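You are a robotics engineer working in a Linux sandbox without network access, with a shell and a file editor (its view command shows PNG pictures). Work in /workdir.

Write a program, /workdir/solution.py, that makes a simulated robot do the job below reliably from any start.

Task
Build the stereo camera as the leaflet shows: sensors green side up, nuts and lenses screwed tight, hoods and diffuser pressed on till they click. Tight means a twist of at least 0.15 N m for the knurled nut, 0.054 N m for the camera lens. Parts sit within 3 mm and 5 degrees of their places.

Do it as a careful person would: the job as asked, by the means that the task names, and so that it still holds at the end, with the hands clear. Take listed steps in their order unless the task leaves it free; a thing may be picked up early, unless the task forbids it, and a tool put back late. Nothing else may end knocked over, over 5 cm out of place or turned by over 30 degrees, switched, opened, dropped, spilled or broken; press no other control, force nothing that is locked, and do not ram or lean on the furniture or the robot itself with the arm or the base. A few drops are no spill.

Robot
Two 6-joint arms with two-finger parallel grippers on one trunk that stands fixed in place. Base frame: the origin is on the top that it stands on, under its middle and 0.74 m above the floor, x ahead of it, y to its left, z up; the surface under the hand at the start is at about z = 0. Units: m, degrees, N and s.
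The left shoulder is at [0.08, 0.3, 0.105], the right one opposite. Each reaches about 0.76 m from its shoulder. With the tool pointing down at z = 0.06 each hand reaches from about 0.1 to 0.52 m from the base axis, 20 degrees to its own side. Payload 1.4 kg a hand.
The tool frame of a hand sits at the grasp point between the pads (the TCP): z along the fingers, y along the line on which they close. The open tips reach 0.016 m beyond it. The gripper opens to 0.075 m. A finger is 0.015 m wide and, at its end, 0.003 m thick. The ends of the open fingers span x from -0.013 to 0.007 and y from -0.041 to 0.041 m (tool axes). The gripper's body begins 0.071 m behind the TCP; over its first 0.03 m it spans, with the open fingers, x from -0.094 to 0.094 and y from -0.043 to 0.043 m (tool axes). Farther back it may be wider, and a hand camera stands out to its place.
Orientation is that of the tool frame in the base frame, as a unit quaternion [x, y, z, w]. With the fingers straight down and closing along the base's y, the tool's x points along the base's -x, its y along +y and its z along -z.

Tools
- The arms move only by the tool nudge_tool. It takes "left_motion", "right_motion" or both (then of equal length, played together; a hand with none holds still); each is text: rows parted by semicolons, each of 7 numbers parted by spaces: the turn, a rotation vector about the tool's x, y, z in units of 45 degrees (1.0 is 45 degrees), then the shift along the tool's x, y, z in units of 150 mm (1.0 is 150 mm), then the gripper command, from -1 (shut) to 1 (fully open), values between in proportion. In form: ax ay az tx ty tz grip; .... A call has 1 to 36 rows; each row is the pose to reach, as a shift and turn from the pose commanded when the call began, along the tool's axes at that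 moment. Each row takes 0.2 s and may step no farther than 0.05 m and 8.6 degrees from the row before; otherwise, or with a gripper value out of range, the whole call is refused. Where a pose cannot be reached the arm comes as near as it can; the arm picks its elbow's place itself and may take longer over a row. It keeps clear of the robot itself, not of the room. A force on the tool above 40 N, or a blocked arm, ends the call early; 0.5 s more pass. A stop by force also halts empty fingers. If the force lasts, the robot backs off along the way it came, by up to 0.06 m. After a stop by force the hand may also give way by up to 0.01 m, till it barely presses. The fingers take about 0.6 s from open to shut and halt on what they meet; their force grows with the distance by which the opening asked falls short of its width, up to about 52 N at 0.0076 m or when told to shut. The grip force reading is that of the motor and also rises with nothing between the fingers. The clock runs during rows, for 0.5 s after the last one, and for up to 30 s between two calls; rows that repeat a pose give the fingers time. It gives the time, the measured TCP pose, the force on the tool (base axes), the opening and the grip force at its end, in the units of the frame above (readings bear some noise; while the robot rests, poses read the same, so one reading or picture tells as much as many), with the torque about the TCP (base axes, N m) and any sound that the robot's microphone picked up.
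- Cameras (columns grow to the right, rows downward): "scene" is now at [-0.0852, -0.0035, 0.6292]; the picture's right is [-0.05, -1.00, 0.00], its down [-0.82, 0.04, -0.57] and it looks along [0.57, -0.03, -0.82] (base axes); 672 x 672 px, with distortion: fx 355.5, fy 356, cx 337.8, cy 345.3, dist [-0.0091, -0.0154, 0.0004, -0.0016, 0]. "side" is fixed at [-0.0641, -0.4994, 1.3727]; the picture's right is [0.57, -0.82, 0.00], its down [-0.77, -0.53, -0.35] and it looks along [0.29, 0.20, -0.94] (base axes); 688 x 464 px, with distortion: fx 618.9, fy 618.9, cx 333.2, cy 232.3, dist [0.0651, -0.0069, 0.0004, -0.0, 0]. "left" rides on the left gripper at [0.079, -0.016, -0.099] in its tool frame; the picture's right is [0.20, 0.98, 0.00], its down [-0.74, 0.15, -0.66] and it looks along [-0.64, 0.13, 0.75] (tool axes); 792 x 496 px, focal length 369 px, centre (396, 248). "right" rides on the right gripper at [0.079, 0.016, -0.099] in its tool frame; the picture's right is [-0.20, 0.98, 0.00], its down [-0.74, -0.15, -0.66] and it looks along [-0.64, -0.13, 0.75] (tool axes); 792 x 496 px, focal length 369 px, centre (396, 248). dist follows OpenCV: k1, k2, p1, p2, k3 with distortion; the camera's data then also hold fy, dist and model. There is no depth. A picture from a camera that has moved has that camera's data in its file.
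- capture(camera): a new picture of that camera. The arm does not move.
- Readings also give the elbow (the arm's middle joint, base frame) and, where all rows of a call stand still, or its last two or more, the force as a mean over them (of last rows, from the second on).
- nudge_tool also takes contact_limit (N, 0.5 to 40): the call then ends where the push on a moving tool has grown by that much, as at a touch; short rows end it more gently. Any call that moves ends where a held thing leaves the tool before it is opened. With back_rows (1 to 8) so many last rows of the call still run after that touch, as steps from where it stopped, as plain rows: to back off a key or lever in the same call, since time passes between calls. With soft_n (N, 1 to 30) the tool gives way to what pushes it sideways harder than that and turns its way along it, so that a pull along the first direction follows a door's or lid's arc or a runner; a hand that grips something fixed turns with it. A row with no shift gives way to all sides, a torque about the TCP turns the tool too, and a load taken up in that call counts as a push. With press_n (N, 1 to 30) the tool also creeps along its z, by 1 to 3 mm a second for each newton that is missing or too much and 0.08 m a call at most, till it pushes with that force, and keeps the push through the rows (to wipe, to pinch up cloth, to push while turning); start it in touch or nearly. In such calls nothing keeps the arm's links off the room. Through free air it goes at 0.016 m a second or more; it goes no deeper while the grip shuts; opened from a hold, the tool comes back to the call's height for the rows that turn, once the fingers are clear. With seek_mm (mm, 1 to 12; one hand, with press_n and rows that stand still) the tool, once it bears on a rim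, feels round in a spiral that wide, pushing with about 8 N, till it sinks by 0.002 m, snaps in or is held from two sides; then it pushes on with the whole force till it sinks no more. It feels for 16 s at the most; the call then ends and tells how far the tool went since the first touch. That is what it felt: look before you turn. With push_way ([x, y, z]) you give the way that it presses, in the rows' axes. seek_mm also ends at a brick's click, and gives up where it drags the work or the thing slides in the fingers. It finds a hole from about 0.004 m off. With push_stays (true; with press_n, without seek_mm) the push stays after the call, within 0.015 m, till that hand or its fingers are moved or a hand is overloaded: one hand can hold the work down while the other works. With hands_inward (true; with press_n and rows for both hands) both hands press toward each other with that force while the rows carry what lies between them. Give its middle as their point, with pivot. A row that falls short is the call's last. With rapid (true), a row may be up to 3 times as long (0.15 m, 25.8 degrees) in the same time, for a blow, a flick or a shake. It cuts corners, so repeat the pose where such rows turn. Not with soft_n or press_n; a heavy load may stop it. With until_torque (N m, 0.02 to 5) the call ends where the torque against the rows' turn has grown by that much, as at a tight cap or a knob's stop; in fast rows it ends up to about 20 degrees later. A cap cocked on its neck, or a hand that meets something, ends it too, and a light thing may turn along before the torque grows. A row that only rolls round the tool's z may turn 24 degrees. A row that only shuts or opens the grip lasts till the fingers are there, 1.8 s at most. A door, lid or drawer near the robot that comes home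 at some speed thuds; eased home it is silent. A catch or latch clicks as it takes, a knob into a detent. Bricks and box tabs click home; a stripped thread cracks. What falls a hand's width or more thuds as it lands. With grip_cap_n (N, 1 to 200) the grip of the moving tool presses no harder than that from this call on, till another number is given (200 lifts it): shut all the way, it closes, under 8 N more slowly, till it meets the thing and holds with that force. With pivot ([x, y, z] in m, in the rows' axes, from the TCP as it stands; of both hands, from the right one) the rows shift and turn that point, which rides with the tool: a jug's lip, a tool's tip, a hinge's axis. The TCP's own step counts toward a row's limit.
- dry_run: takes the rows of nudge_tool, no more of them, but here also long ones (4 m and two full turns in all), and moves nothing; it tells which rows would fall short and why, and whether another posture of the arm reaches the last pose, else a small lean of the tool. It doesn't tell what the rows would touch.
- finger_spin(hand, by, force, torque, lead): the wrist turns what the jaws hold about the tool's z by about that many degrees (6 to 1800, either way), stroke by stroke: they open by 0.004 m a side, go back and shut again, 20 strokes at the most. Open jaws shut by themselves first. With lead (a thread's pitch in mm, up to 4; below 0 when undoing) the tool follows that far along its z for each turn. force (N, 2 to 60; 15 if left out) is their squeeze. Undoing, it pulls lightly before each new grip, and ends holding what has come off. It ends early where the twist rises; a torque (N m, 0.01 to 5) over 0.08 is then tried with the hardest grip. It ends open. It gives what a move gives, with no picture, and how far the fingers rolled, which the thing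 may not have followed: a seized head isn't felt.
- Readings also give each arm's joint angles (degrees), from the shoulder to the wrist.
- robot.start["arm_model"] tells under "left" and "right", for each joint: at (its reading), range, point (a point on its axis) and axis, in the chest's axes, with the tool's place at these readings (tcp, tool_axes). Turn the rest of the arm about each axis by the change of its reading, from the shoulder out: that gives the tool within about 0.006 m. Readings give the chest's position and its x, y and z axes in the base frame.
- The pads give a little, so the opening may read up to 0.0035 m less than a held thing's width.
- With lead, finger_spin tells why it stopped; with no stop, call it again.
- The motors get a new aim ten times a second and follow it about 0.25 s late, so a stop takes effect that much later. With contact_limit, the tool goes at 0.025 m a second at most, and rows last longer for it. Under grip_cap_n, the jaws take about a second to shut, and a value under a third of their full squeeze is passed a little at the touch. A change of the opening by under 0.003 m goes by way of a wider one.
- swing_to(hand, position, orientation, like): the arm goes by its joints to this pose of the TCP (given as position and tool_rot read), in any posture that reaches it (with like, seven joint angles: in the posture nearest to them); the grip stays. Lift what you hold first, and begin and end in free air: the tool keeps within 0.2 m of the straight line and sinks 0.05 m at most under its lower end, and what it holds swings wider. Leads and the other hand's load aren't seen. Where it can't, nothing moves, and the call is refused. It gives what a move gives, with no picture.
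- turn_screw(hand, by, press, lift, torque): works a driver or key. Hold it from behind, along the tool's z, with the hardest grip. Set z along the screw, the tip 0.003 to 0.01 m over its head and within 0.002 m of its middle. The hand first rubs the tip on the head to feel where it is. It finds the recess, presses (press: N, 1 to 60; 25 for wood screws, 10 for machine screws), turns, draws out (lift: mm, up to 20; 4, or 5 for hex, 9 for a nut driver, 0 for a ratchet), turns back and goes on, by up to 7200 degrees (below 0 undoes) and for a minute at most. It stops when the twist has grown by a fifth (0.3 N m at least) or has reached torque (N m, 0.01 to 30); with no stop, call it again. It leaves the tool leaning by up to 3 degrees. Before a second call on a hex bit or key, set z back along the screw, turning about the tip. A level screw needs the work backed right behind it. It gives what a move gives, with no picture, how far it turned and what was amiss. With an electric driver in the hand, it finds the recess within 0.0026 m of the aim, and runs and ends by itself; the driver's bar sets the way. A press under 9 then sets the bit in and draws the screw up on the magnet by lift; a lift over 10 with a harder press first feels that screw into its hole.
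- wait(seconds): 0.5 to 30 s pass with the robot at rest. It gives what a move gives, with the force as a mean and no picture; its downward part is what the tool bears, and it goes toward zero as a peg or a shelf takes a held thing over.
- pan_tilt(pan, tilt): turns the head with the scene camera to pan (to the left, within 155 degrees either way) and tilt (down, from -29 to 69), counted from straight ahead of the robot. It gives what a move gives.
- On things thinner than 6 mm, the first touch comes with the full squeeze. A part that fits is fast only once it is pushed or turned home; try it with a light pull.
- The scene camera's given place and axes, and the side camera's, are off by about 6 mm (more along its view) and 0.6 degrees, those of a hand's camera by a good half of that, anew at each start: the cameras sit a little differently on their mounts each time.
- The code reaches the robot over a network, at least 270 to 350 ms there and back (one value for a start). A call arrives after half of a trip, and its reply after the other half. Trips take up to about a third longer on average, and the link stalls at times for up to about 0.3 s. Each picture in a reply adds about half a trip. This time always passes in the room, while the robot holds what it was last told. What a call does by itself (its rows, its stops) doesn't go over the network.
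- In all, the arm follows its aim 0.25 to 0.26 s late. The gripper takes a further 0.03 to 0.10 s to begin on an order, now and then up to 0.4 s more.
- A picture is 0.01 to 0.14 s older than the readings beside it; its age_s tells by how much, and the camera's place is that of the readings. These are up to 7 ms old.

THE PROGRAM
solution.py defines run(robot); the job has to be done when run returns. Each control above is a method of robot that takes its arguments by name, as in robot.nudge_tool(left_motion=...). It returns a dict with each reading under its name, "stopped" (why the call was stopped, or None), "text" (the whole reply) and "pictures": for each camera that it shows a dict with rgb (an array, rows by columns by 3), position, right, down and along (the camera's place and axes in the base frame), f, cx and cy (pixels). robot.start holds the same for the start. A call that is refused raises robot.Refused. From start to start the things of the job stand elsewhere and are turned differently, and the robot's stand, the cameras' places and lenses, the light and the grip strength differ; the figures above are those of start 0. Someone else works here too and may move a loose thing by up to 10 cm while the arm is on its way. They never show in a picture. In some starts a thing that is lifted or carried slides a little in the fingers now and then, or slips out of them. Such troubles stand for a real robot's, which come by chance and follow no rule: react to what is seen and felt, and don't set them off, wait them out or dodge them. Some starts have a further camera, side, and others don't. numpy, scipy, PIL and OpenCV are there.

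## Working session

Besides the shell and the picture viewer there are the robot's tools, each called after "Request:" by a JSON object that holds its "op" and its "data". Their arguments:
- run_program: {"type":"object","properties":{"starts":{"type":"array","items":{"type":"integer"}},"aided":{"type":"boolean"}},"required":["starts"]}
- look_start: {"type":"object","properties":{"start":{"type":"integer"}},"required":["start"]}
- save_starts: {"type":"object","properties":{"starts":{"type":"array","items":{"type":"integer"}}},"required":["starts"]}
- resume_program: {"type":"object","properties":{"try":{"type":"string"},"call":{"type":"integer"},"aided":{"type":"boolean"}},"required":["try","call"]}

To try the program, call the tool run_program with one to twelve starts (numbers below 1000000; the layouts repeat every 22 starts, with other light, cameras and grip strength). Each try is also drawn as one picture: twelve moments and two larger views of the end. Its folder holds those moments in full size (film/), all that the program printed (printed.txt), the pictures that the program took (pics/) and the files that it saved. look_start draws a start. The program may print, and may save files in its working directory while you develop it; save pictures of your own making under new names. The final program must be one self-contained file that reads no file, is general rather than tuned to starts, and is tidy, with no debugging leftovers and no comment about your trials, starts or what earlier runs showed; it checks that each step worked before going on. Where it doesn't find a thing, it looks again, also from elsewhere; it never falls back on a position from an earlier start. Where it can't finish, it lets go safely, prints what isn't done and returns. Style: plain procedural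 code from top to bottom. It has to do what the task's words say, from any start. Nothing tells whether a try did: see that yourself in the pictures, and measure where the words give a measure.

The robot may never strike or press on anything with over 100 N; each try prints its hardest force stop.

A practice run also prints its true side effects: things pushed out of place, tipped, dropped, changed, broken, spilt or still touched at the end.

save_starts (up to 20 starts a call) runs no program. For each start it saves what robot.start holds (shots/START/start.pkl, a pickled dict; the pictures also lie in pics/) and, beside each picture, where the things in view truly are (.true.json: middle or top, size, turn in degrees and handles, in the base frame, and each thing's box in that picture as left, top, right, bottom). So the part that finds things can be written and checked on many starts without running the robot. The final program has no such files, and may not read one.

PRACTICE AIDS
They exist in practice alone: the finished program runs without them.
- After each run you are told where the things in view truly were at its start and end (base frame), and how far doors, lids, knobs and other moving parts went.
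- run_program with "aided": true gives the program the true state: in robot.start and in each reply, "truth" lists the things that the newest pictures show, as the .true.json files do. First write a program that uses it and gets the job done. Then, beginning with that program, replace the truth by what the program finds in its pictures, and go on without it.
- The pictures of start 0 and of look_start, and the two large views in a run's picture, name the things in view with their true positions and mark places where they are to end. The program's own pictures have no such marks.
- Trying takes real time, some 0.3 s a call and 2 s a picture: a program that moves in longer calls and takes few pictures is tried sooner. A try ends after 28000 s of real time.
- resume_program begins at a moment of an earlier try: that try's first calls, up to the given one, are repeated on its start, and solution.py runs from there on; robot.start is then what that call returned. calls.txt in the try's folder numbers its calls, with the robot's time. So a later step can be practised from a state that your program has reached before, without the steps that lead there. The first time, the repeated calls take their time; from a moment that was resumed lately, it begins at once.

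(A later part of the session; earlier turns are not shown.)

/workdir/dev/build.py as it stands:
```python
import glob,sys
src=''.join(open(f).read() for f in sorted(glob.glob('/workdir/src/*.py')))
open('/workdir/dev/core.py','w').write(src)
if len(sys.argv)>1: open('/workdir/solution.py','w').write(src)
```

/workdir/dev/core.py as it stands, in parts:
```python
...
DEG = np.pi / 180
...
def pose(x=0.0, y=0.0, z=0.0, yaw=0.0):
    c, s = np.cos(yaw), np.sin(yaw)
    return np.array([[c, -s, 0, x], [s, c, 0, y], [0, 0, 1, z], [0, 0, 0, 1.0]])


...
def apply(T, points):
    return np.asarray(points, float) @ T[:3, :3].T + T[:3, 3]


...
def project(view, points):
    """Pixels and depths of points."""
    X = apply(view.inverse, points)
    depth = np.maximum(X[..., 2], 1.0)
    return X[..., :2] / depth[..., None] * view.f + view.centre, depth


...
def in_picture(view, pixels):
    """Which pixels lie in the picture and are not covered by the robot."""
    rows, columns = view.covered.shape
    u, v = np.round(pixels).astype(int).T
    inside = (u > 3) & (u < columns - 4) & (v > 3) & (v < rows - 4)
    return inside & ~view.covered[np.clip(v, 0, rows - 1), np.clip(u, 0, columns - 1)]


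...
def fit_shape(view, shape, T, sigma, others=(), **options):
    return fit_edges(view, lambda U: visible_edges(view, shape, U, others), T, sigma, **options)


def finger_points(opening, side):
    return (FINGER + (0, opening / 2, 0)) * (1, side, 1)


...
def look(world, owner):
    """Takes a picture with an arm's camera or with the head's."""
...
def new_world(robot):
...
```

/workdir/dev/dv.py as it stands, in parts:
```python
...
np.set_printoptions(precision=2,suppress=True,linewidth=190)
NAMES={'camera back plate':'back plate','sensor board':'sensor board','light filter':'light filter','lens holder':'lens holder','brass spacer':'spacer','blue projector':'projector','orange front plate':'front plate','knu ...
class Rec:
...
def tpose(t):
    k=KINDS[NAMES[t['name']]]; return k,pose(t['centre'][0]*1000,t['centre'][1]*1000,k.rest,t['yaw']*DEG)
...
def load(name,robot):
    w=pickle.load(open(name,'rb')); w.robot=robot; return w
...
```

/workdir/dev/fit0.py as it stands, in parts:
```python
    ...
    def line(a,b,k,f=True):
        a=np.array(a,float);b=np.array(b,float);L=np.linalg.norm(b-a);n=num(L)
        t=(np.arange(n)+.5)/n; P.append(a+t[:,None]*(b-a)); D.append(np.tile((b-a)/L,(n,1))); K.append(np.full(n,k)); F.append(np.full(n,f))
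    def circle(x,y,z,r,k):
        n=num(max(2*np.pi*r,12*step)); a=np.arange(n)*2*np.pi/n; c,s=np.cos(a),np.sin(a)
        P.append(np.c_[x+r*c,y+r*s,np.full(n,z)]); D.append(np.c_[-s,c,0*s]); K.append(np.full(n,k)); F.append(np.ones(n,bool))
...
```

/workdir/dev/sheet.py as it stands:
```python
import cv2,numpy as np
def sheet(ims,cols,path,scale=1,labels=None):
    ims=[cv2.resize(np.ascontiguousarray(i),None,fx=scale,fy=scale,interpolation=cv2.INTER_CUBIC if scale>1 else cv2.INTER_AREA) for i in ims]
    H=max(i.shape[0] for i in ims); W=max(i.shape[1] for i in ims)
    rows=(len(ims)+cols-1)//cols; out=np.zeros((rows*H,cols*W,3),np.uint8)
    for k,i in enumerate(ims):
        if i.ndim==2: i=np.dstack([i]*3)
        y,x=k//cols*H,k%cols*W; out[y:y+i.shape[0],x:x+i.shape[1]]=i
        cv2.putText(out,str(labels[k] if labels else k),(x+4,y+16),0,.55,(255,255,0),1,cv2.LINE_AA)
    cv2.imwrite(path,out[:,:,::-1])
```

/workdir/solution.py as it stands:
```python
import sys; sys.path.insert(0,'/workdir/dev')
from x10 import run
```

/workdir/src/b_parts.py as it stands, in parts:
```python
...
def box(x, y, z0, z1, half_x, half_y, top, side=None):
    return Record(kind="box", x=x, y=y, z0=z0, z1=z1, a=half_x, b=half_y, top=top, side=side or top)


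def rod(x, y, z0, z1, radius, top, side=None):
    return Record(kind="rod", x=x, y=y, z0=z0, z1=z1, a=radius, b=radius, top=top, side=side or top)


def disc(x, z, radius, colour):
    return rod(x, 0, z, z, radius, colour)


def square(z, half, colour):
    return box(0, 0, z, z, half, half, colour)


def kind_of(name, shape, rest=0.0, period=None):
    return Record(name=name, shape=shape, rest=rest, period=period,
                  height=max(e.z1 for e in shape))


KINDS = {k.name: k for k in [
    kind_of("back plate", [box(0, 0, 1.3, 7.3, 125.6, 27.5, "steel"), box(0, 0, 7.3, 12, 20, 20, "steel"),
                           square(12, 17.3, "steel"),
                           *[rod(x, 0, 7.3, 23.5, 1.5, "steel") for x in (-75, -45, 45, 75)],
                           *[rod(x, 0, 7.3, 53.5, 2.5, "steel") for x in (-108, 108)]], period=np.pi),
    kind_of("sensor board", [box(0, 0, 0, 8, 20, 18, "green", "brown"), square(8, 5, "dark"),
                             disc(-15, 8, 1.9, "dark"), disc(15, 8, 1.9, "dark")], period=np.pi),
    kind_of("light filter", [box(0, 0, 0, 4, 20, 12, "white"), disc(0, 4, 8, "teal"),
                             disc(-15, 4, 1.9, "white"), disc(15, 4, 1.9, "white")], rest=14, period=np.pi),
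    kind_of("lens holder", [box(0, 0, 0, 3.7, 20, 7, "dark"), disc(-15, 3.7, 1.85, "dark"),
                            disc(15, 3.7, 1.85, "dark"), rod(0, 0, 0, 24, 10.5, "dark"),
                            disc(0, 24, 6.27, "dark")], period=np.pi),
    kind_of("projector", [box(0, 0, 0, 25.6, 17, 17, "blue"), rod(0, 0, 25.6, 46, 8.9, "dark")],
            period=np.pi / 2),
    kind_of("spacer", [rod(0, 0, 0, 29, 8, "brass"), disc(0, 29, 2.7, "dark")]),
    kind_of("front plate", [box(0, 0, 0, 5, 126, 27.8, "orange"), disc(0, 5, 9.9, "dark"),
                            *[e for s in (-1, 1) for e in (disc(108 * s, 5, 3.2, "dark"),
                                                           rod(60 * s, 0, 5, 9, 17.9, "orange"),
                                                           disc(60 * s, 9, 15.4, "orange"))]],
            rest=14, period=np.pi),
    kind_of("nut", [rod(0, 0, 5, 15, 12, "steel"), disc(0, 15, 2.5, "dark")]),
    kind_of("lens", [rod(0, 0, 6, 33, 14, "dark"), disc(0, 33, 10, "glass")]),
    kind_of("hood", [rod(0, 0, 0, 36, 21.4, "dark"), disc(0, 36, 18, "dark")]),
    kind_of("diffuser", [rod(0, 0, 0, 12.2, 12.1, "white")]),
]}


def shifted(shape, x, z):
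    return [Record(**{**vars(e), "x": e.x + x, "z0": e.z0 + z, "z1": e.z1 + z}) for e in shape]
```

```bash
cd /workdir/dev; ls ../runs/017_start13/*.png ../runs/008_start13/*.png | tr '\n' ' '; python - <<'E'
import cv2,glob
from sheet import sheet
r=lambda p:cv2.imread('/workdir/runs/'+p)[:,:,::-1]
ims=[r('019_start13/pics/559_left.png')[60:300,200:560],r('019_start13/pics/561_left.png')[60:300,200:560],r('019_start13/pics/519_left.png')[60:300,200:560]]
fs=sorted(glob.glob('/workdir/runs/017_start13/pics/*left.png'))
ims+=[cv2.imread(f)[60:300,200:560,::-1] for f in fs[1:3]]+[r('019_start13/pics/582_left.png')[60:300,200:560]]
sheet(ims,3,'/workdir/view/a.png',1.8)
E
```

```text
../runs/008_start13/film.png ../runs/008_start13/g122.png ../runs/008_start13/g146.png ../runs/008_start13/g64.png ../runs/008_start13/g96.png ../runs/008_start13/m100.png ../runs/008_start13/m106.png ../runs/008_start13/m111.png ../runs/008_start13/m126.png ../runs/008_start13/m130.png ../runs/008_start13/m134.png ../runs/008_start13/m150.png ../runs/008_start13/m153.png ../runs/008_start13/m159.png ../runs/008_start13/m68.png ../runs/008_start13/m75.png ../runs/008_start13/m85.png ../runs/017_start13/film.png ../runs/017_start13/g351.png ../runs/017_start13/m355.png ../runs/017_start13/m357.png 
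```

View /workdir/view/a.png

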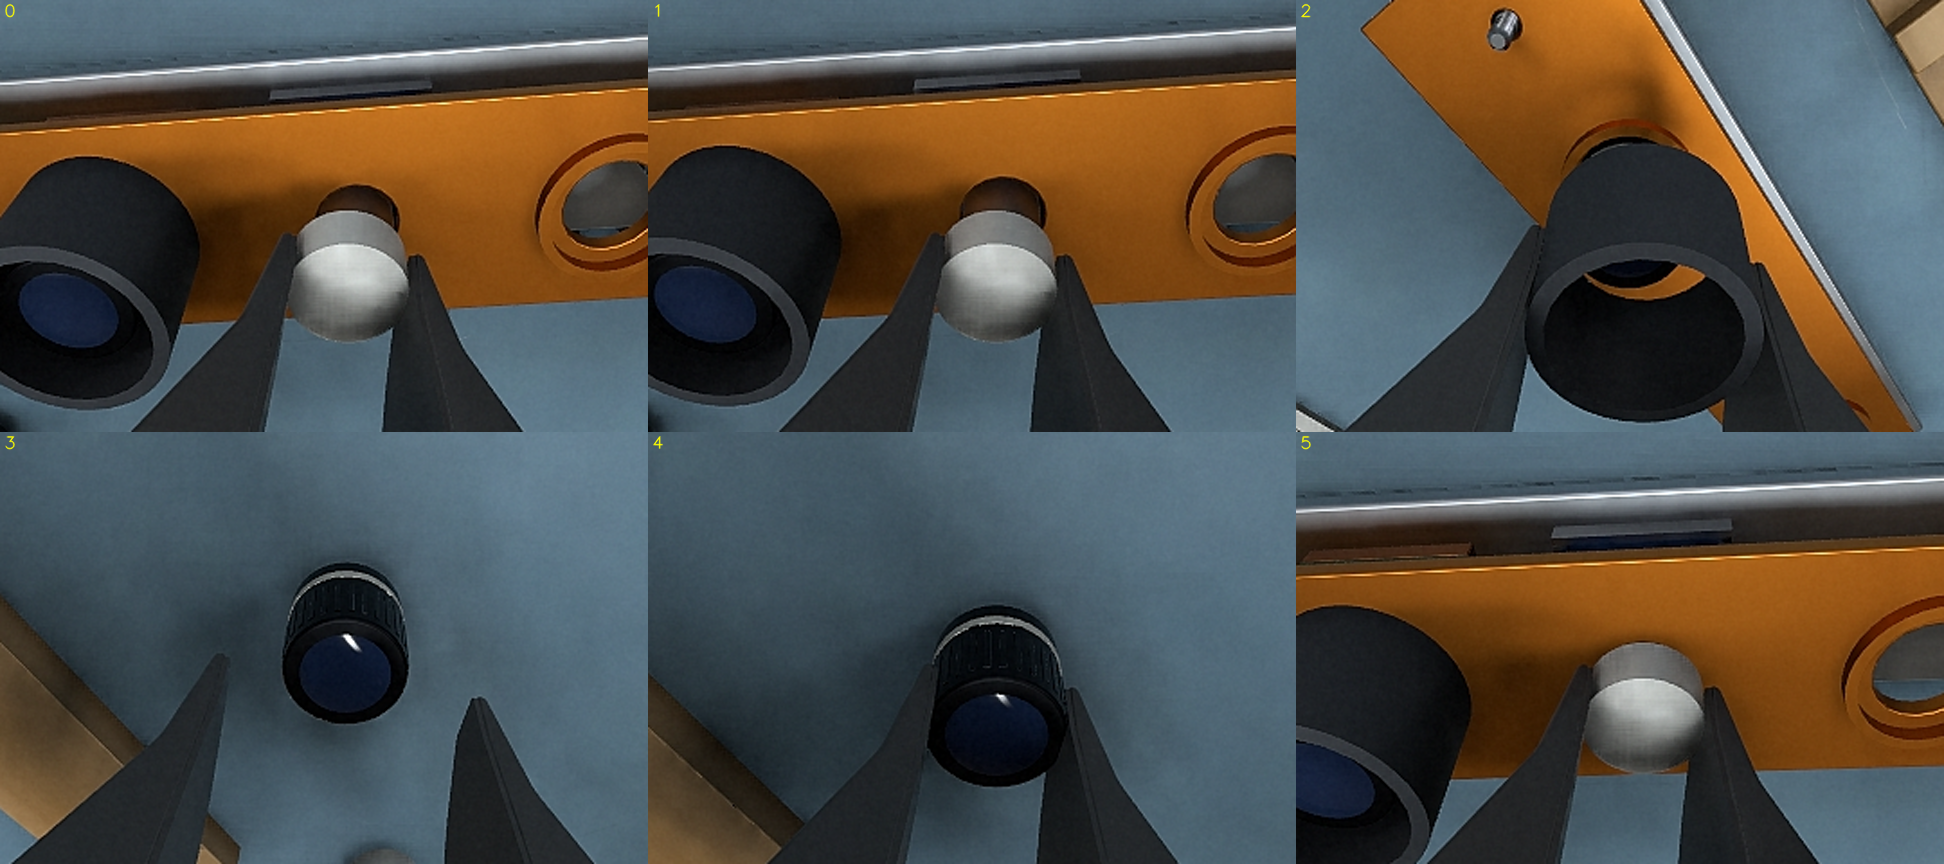

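```bash
cd /workdir/dev; cat > off.py <<'E'
"""offline helpers"""
from dv import *
import json,glob
from sheet import sheet
class Fake:
    def __init__(s,start): s.start=start
    def capture(s,camera): return {'pictures':s.start['pictures']}
def start_world(n):
    d=pickle.load(open(f'/workdir/shots/{n}/start.pkl','rb')); w=new_world(Fake(d)); return w
def truths(n):
    out={}
    for f in glob.glob(f'/workdir/shots/{n}/pics/*.true.json'):
        for t in json.load(open(f))['things']: out[(t['name'],tuple(t['centre']))]=t
    return list(out.values())
E
python - <<'E'
from off import *
from scipy.optimize import least_squares
for n,px in ((1,[(335,165),(517,200),(471,327),(316,286)]),(3,[(278,137),(452,165),(417,295),(269,260)]),(4,[(105,186),(263,88),(324,208),(218,318)])):
    w=start_world(n); v=look(w,w.head)
    def C(p): 
        x,y,yaw,W,d,h=p; return apply(pose(x,y,0,yaw),[(d,W/2,h),(d,-W/2,h),(0,-W/2,0),(0,W/2,0)])
    r=least_squares(lambda p:(project(v,C(p))[0]-np.array(px)).ravel(),[550,200,0,400,100,280]); print(r.x,r.fun)
    print([t for t in truths(n) if 'back' in t['name']][0]['centre'])
ims=[cv2.imread(f'/workdir/shots/{s}/pics/000_{c}.png')[:,:,::-1] for s,c in ((8,'side'),(9,'side'),(14,'side'),(8,'left'),(9,'left'),(4,'left'))]
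sheet(ims,3,'/workdir/view/a.png',.85)
E
```

```text
[540.72 136.34   0.01 419.53 148.63 257.71] [ 0.02  1.15  0.65 -0.82 -0.65  0.18 -0.14 -0.46]
[0.35, 0.262, 0.027]
[567.88 255.03   0.01 421.68 146.76 263.3 ] [-0.04  0.2   0.24 -0.13 -0.25 -0.04  0.01 -0.03]
[0.334, 0.262, 0.027]
[583.55  -6.28   0.82 430.21 155.   257.04] [ 0.25  0.77 -0.41 -0.91  0.56  0.78 -0.36 -0.73]
[0.38, -0.124, 0.027]
```

View /workdir/view/a.png

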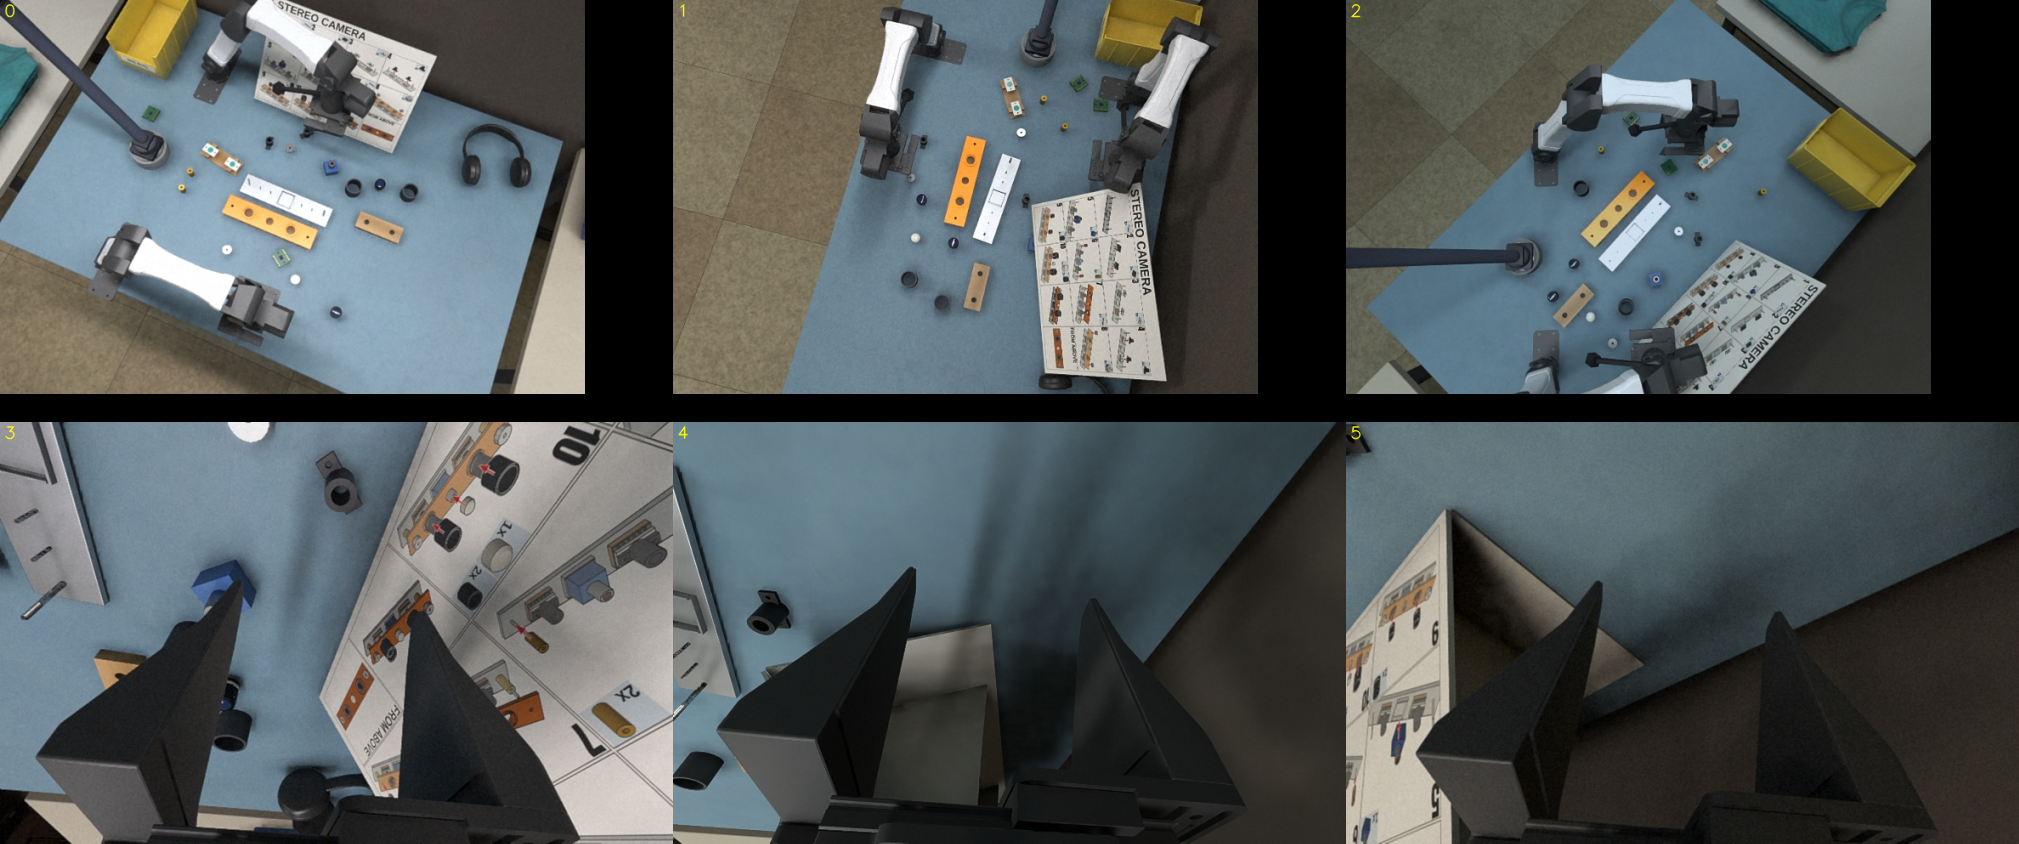

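```bash
cd /workdir/dev; cat > gm.py <<'E'
from off import *
def boxlines(x0,x1,y0,y1,z0,z1):
    c=np.array([(x,y,z) for x in (x0,x1) for y in (y0,y1) for z in (z0,z1)])
    return [(c[i],c[j]) for i in range(8) for j in range(i) if bin(i^j).count('1')==1]
def draw(n,cam,hand,boxes,Z=3):
    w=start_world(n); a=w.arms[hand]; p=w.robot.start['pictures'][cam]
    w.robot.start['pictures']['scene']=p; v=look(w,w.head)
    T=a.reading; c=project(v,apply(T,(-20,0,-90)))[0]; Z=600/(330*v.f/project(v,T[:3,3])[1])
    M=np.float32([[Z,0,300-Z*c[0]],[0,Z,300-Z*c[1]]]); im=cv2.warpAffine(v.rgb,M,(600,600),flags=cv2.INTER_CUBIC); im=(255*(im/255)**.6).astype(np.uint8)
    P=lambda X:tuple(int(t) for t in (project(v,apply(T,X))[0]-c)*Z+300)
    for k,b in enumerate(boxes):
        for A,B in boxlines(*b): cv2.line(im,P(A),P(B),[(255,0,0),(0,255,0),(255,255,0),(0,255,255)][k%4],1)
    for s in (-1,1): 
        for A,B in zip(finger_points(75,s),finger_points(75,s)[1:]): cv2.line(im,P(A),P(B),(255,0,255),1)
    cv2.circle(im,P(a.mount[:3,3]),5,(255,255,255),1)
    return im
if __name__=='__main__':
    B=[(-94,94,-43,43,-101,-71),(-44,-44,0,0,-240,0)]
    sheet([draw(n,c,h,B) for n,c,h in ((4,'scene','left'),(1,'scene','right'),(8,'side','left'),(9,'side','left'),(14,'side','left'),(2,'side','right'))],3,'/workdir/view/a.png')
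E
python gm.py
```

```text
(no output)
```

View /workdir/view/a.png

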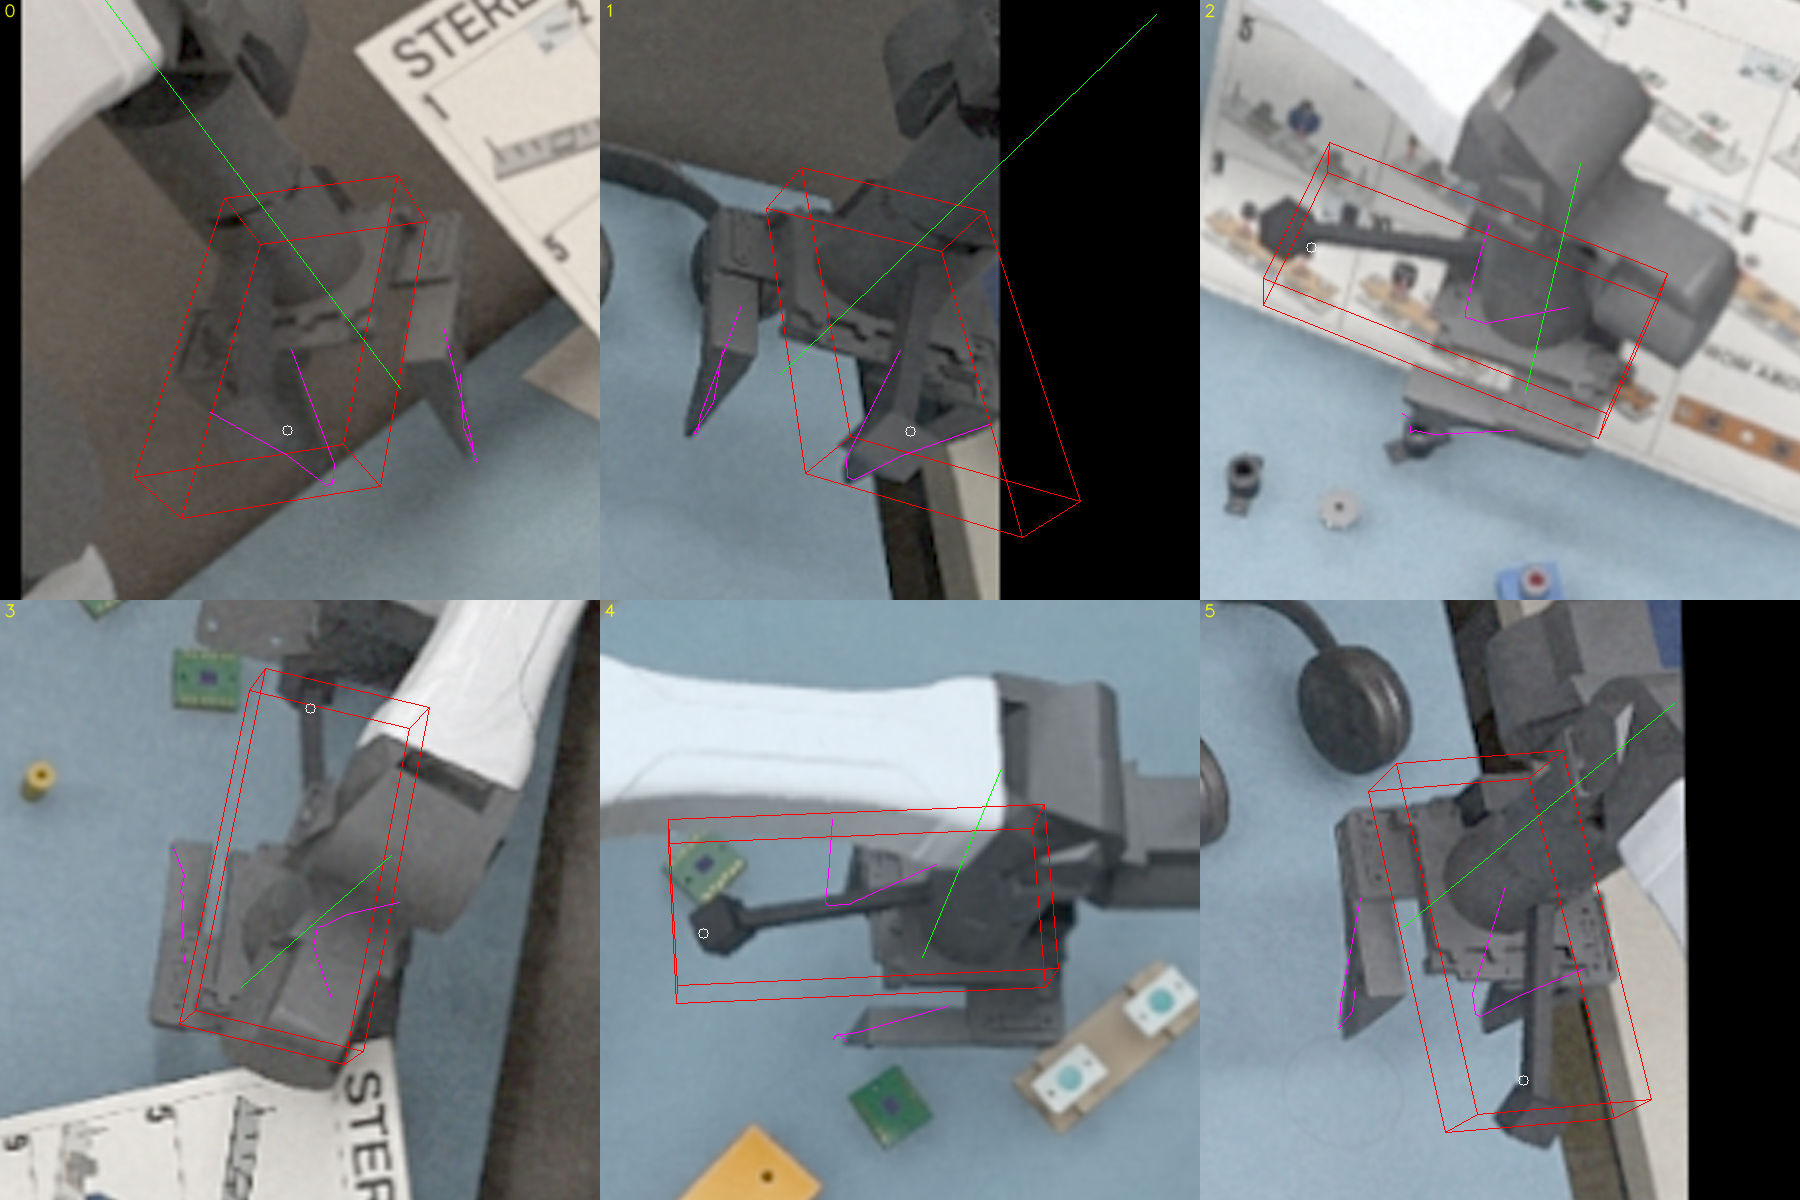

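```bash
cd /workdir; python - <<'E'
s=open('src/b_parts.py').read()
a=s.index('KINDS = {'); b=s.index('def shifted')
s=s[:a]+'''KINDS = {k.name: k for k in [
    kind_of("back plate", [box(0, 0, 1.5, 7.6, 125.6, 27.5, "steel"), box(0, 0, 8, 12, 20, 20, "steel"),
                           square(12, 17.3, "steel"),
                           *[rod(x, 0, 8, 24, 1.5, "steel") for x in (-75, -45, 45, 75)],
                           *[rod(x, 0, 8, 54, 2.5, "steel") for x in (-108, 108)]], period=np.pi),
    kind_of("sensor board", [box(0, 0, 0, 8, 20, 18, "green", "brown"), square(8, 5, "dark"),
                             disc(-15, 8, 1.9, "dark"), disc(15, 8, 1.9, "dark")], period=np.pi),
    kind_of("light filter", [box(0, 0, 0, 4, 20, 12, "white"), disc(0, 4, 8, "teal"),
                             disc(-15, 4, 1.9, "white"), disc(15, 4, 1.9, "white")], rest=14, period=np.pi),
    kind_of("lens holder", [box(0, 0, 0, 3.7, 20, 7, "dark"), disc(-15, 3.7, 1.85, "dark"),
                            disc(15, 3.7, 1.85, "dark"), rod(0, 0, 0, 24, 10.5, "dark"),
                            disc(0, 24, 6.27, "dark")], period=np.pi),
    kind_of("projector", [box(0, 0, 0, 25.6, 17, 17, "blue"), rod(0, 0, 25.6, 46, 8.9, "dark")],
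            period=np.pi / 2),
    kind_of("spacer", [rod(0, 0, 0, 29, 8, "brass"), disc(0, 29, 2.7, "dark")]),
    kind_of("front plate", [box(0, 0, 0, 5, 126, 27.8, "orange"), disc(0, 5, 9.9, "dark"),
                            *[e for s in (-1, 1) for e in (disc(108 * s, 5, 3.2, "dark"),
                                                           rod(60 * s, 0, 5, 9, 17.9, "orange"),
                                                           disc(60 * s, 9, 15.4, "orange"))]],
            rest=14, period=np.pi),
    kind_of("nut", [rod(0, 0, 5, 15, 12, "steel"), disc(0, 15, 2.5, "dark")]),
    kind_of("lens", [rod(0, 0, 6, 33, 14, "dark"), disc(0, 33, 10, "glass")]),
    kind_of("hood", [rod(0, 0, 0, 36, 21.4, "dark"), disc(0, 36, 18, "dark")]),
    kind_of("diffuser", [rod(0, 0, 0, 12.2, 12.1, "white")]),
]}


'''+s[b:]
open('src/b_parts.py','w').write(s)
E
python dev/build.py; cd dev; sed -i "s/'diffuser':'diffuser'/'white diffuser':'diffuser'/" dv.py
cat > mat.py <<'E'
from off import *
def ring(e,z):
    if e.kind=='box': xy=[(-1,-1),(1,-1),(1,1),(-1,1)]
    else: a=np.arange(16)*np.pi/8; xy=np.c_[np.cos(a),np.sin(a)]
    return np.c_[np.array(xy)*(e.a,e.b)+(e.x,e.y),np.full(len(xy),z)]
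def paint(v,shape,T):
    L=np.zeros(v.rgb.shape[:2],np.uint8)
    for i,e in enumerate(shape):
        for k,P in enumerate((np.vstack([ring(e,e.z0),ring(e,e.z1)]),ring(e,e.z1))):
            cv2.fillConvexPoly(L,cv2.convexHull(np.int32(np.round(project(v,apply(T,P))[0]*8))),1+2*i+k,shift=3)
    return L
rows=[]; crops={}
for n in range(40):
    w=start_world(n)
    for o in (w.head,*w.arms.values()):
        v=look(w,o); lg=np.log(cv2.GaussianBlur(v.rgb.astype(np.float32),(0,0),.7)+8)
        br=lg[...,2]-lg[...,0]; gr=lg[...,1]-lg[...,0]
        m=(br>.15)&(br<.7)&(gr>.5*br)&(gr<.9*br)&(lg.mean(2)>3.9)&~v.covered
        if m.mean()<.03: continue
        tab=np.median(lg[m],0); rows.append(('tablecol',o.hand is None,tab[None]))
        d=lg-tab; F=np.dstack([d.mean(2),d[...,0]-d[...,2],d[...,1]-(d[...,0]+d[...,2])/2])
        for t in truths(n):
            if t['name'] not in NAMES: continue
            k,T=tpose(t); px,dep=project(v,T[None,:3,3])
            if not in_picture(v,px)[0] or dep[0]<50: continue
            U,su,_=fit_shape(v,k.shape,T,(10,10,3,DEG,DEG,3*DEG if k.period else 1e-3),search=6 if o.hand is None else 30)
            if su<(.7 if 'plate' not in k.name else .6): continue
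            L=paint(v,k.shape,U); L[v.covered]=0
            for l in np.unique(L)[1:]:
                mm=cv2.erode((L==l).astype(np.uint8),np.ones((3,3)))>0
                if mm.sum()>2: rows.append((f'{k.name}/{(l-1)//2}/{"side top".split()[(l-1)%2]}',o.hand is None,F[mm][::max(1,mm.sum()//40)]))
            S=(L>0).astype(np.uint8); s=max(3,int(3*v.f/dep[0]))
            R=(cv2.dilate(S,np.ones((4*s+1,)*2))>0)&~(cv2.dilate(S,np.ones((2*s-1,)*2))>0)&~v.covered
            if R.sum(): rows.append((f'ring{k.rest}',o.hand is None,F[R][::max(1,R.sum()//40)]))
            c=project(v,apply(U,(0,0,k.height/2)))[0]; z=96/(70*v.f/dep[0])
            crops.setdefault(k.name,[]).append((o.hand is None,cv2.warpAffine(v.rgb,np.float32([[z,0,48-z*c[0]],[0,z,48-z*c[1]]]),(96,96),flags=cv2.INTER_CUBIC)))
pickle.dump((rows,crops),open('mat.pkl','wb'))
for key in sorted({r[0] for r in rows}):
    for sc in (True,False):
        X=[r[2] for r in rows if r[0]==key and r[1]==sc]
        if len(X)>3: X=np.vstack(X); print(f'{key:24s}',int(sc),len(X),*np.percentile(X,[5,50,95],axis=0).T)
ims=[]
for k,c in crops.items():
    for sc,cnt in ((True,12),(False,8)):
        x=[i for s,i in c if s==sc]; x=x[::max(1,len(x)//cnt)][:cnt]; ims+=x+[np.zeros((96,96,3),np.uint8)]*(cnt-len(x))
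sheet(ims,20,'/workdir/view/a.png',1,['']*999)
E
time python mat.py
```

```text
back plate/0/side        0 177 [-0.52 -0.42  0.61] [-0.04  0.02  0.23] [-0.06 -0.01  0.01]
back plate/0/top         1 1603 [-0.05  0.11  0.41] [0.24 0.27 0.28] [-0.06 -0.05 -0.04]
back plate/0/top         0 245 [0.02 0.24 0.55] [0.25 0.27 0.31] [-0.07 -0.05 -0.04]
back plate/1/side        0 258 [-0.76 -0.45  0.2 ] [0.18 0.24 0.28] [-0.07 -0.05 -0.03]
back plate/1/top         0 266 [-0.73 -0.07  0.21] [0.23 0.26 0.29] [-0.07 -0.05 -0.03]
back plate/2/top         1 1840 [-0.09  0.07  0.36] [0.25 0.27 0.28] [-0.06 -0.05 -0.05]
back plate/2/top         0 247 [-0.45  0.15  0.3 ] [0.25 0.27 0.29] [-0.06 -0.05 -0.04]
back plate/3/side        0 237 [-1.   -0.45  0.35] [0.15 0.27 0.29] [-0.06 -0.05 -0.02]
back plate/3/top         0 49 [-0.55 -0.17  0.45] [0.1  0.27 0.29] [-0.07 -0.05 -0.04]
back plate/4/side        0 210 [-0.86 -0.16  0.38] [0.16 0.27 0.29] [-0.07 -0.05 -0.03]
back plate/4/top         0 55 [-1.07  0.19  0.41] [0.1  0.26 0.29] [-0.06 -0.06 -0.03]
back plate/7/side        1 454 [-0.5  -0.25  0.05] [0.15 0.25 0.28] [-0.06 -0.05 -0.03]
back plate/7/side        0 176 [-0.9  -0.39  0.16] [0.08 0.26 0.32] [-0.07 -0.05 -0.01]
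back plate/7/top         0 186 [-0.85 -0.3   0.32] [0.2  0.28 0.32] [-0.07 -0.05 -0.02]
back plate/8/side        1 456 [-0.56 -0.2   0.12] [0.11 0.25 0.28] [-0.06 -0.05 -0.02]
front plate/0/top        1 1561 [-0.57 -0.38 -0.06] [1.32 1.93 2.03] [0.05 0.23 0.27]
front plate/0/top        0 164 [-0.78 -0.47 -0.  ] [1.53 1.96 2.05] [0.17 0.23 0.28]
front plate/1/top        1 1495 [-1.06 -0.75 -0.49] [0.79 1.11 1.73] [-0.02  0.02  0.13]
front plate/1/top        0 167 [-1.43 -0.66 -0.24] [0.61 0.8  2.41] [-0.06 -0.02  0.26]
front plate/4/top        1 1794 [-0.92 -0.58 -0.34] [0.77 1.35 1.84] [-0.03  0.05  0.17]
front plate/5/top        0 147 [-1.83 -1.19 -0.93] [0.23 1.16 2.15] [-0.18 -0.06  0.19]
front plate/6/top        0 188 [-0.69 -0.55 -0.17] [1.73 1.9  1.99] [0.15 0.2  0.27]
front plate/7/top        1 2090 [-1.03 -0.64 -0.37] [0.78 1.41 1.84] [-0.02  0.05  0.16]
front plate/7/top        0 164 [-1.44 -0.71 -0.23] [0.63 1.75 2.61] [-0.05  0.12  0.32]
hood/0/side              1 1215 [-1.63 -1.28 -0.93] [-0.02  0.09  0.19] [-0.07 -0.04 -0.  ]
hood/0/side              0 451 [-1.51 -1.22 -1.  ] [0.05 0.11 0.18] [-0.08 -0.05 -0.01]
hood/0/top               0 438 [-0.8  -0.47 -0.3 ] [0.15 0.23 0.26] [-0.08 -0.06 -0.04]
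hood/1/top               1 1287 [-2.25 -1.74 -0.62] [0.05 0.17 0.27] [-0.09 -0.05 -0.01]
hood/1/top               0 495 [-2.39 -1.69 -0.63] [0.   0.17 0.27] [-0.11 -0.05  0.01]
lens holder/0/side       0 776 [-1.78 -1.29 -0.8 ] [-0.16 -0.02  0.07] [-0.03  0.    0.04]
lens holder/0/top        1 83 [-0.97 -0.53 -0.4 ] [0.05 0.15 0.2 ] [-0.05 -0.04 -0.01]
lens holder/0/top        0 1130 [-1.19 -0.88 -0.46] [0.09 0.26 0.29] [-0.08 -0.05 -0.02]
lens holder/1/top        0 112 [-2.45 -1.93 -0.59] [0.08 0.18 0.32] [-0.11 -0.04 -0.02]
lens holder/2/top        0 91 [-2.45 -1.43 -0.5 ] [0.06 0.11 0.28] [-0.09 -0.03  0.02]
lens holder/3/side       1 805 [-1.75 -1.45 -0.95] [-0.09  0.05  0.18] [-0.06 -0.02  0.02]
lens holder/3/side       0 1128 [-1.8  -1.4  -0.89] [-0.03  0.06  0.24] [-0.07 -0.02  0.02]
lens holder/3/top        1 54 [-0.63 -0.5  -0.4 ] [0.15 0.2  0.24] [-0.06 -0.04 -0.03]
lens holder/3/top        0 1099 [-1.05 -0.85 -0.52] [0.12 0.26 0.29] [-0.08 -0.06 -0.03]
lens holder/4/top        1 498 [-2.46 -1.91 -0.9 ] [0.05 0.19 0.29] [-0.1  -0.05  0.  ]
lens holder/4/top        0 1036 [-2.52 -2.23 -1.24] [0.04 0.24 0.32] [-0.12 -0.06  0.  ]
lens/0/side              1 3030 [-2.2  -1.2  -0.55] [-0.12  0.09  0.24] [-0.06 -0.02  0.02]
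lens/0/side              0 751 [-2.23 -1.66  0.19] [-0.12  0.    0.29] [-0.09 -0.02  0.02]
lens/0/top               0 603 [-2.08 -1.53 -0.65] [-0.24  0.11  0.27] [-0.14 -0.07  0.01]
lens/1/top               1 1762 [-1.08 -0.9  -0.26] [-0.47 -0.32  0.08] [-0.14 -0.12 -0.08]
lens/1/top               0 633 [-1.12 -0.89 -0.21] [-0.49 -0.35  0.09] [-0.16 -0.13 -0.08]
light filter/0/side      0 352 [-0.75 -0.34 -0.15] [0.27 0.5  0.66] [-0.05 -0.03 -0.  ]
light filter/0/top       1 2339 [0.4 0.5 0.6] [0.3  0.34 0.39] [-0.04 -0.03 -0.02]
light filter/0/top       0 503 [-0.47  0.46  0.59] [0.31 0.36 0.9 ] [-0.05 -0.03  0.01]
light filter/1/top       1 1512 [-0.19 -0.07  0.7 ] [-0.7  -0.39  0.22] [-0.01  0.31  0.45]
light filter/1/top       0 515 [-0.56 -0.14  0.13] [-0.75 -0.63  0.86] [0.01 0.42 0.48]
light filter/2/top       0 178 [-0.81 -0.55 -0.13] [0.4  0.52 0.63] [-0.06 -0.03 -0.02]
light filter/3/top       0 200 [-1.88 -0.8  -0.21] [0.38 0.52 0.92] [-0.07 -0.03  0.02]
nut/0/side               1 112 [-0.7  -0.53 -0.43] [-0.04 -0.01  0.04] [-0.02 -0.    0.01]
nut/0/side               0 1402 [-0.64 -0.39 -0.27] [-0.04  0.    0.09] [-0.03 -0.    0.01]
nut/0/top                1 2018 [-0.59 -0.21  0.72] [0.18 0.26 0.3 ] [-0.06 -0.05 -0.03]
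nut/0/top                0 1391 [-0.86 -0.08  0.73] [0.26 0.34 0.39] [-0.06 -0.05 -0.03]
nut/1/top                0 630 [-2.28 -1.66 -0.35] [0.1  0.25 0.43] [-0.08 -0.04  0.01]
projector/0/side         1 2007 [-1.14 -0.93 -0.74] [-0.7  -0.59 -0.33] [-0.05 -0.03 -0.  ]
projector/0/side         0 706 [-1.16 -0.85 -0.62] [-0.67 -0.58 -0.33] [-0.06 -0.03 -0.01]
projector/0/top          1 1156 [-0.65 -0.37 -0.09] [-0.59 -0.48 -0.18] [-0.1  -0.06 -0.04]
projector/0/top          0 719 [-0.75 -0.38 -0.13] [-0.63 -0.54 -0.4 ] [-0.09 -0.07 -0.04]
projector/1/side         1 761 [-0.92 -0.79 -0.64] [-0.44 -0.21  0.07] [-0.1  -0.06 -0.04]
projector/1/side         0 668 [-1.12 -0.75 -0.41] [-0.54 -0.09  0.24] [-0.1  -0.05 -0.02]
projector/1/top          1 744 [-1.03 -0.64  0.68] [0.21 0.42 0.84] [-0.35 -0.16 -0.05]
projector/1/top          0 615 [-1.1  -0.53 -0.21] [0.11 0.38 1.36] [-0.64 -0.09 -0.02]
ring0.0                  1 15782 [-0.32 -0.06  0.05] [-0.03 -0.    0.08] [-0.02 -0.    0.01]
ring0.0                  0 6469 [-0.5  -0.08  0.14] [-0.03 -0.    0.04] [-0.02 -0.    0.01]
ring14                   1 3935 [-0.42 -0.11  0.03] [-0.02  0.02  0.91] [-0.03 -0.    0.01]
ring14                   0 658 [-1.   -0.12  0.14] [-0.01  0.09  1.  ] [-0.04 -0.    0.03]
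sensor board/0/side      1 29 [-0.87 -0.71 -0.49] [0.23 0.37 0.6 ] [-0.03  0.    0.04]
sensor board/0/side      0 823 [-1.3  -0.92 -0.36] [0.2  0.86 1.38] [-0.06 -0.01  0.07]
sensor board/0/top       1 3212 [-0.84 -0.61  0.02] [-0.06  0.13  0.43] [0.1  0.31 0.47]
sensor board/0/top       0 779 [-0.87 -0.61  0.23] [-0.16  0.03  0.71] [0.09 0.4  0.58]
sensor board/1/top       1 680 [-0.89 -0.78  0.11] [-0.13 -0.07  0.22] [-0.39 -0.16  0.03]
sensor board/1/top       0 905 [-0.91 -0.72  0.18] [-0.11 -0.06  0.17] [-0.53 -0.43 -0.05]
sensor board/2/top       0 258 [-1.98 -1.37 -0.57] [0.31 0.88 1.27] [-0.08  0.15  0.38]
sensor board/3/top       0 214 [-2.05 -1.22 -0.41] [0.34 0.82 1.27] [-0.02  0.15  0.37]
spacer/0/side            1 1777 [-1.04 -0.85 -0.61] [0.39 0.76 1.15] [0.07 0.19 0.33]
spacer/0/side            0 1051 [-1.07 -0.81 -0.61] [0.57 1.12 1.29] [0.12 0.32 0.38]
spacer/0/top             1 185 [-0.3   0.21  0.44] [0.67 0.96 1.16] [0.09 0.15 0.22]
spacer/0/top             0 1001 [-1.06 -0.83 -0.45] [0.99 1.55 1.75] [0.12 0.31 0.4 ]
spacer/1/top             0 572 [-2.64 -2.33 -1.79] [0.58 0.98 1.55] [-0.19 -0.06  0.17]
tablecol                 1 39 [4.62 4.71 4.88] [4.8  4.91 5.05] [4.85 5.   5.14]
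tablecol                 0 79 [4.47 4.67 4.83] [4.66 4.87 5.02] [4.77 4.95 5.11]
real	0m15.589s
user	0m15.087s
sys	0m0.514s
```

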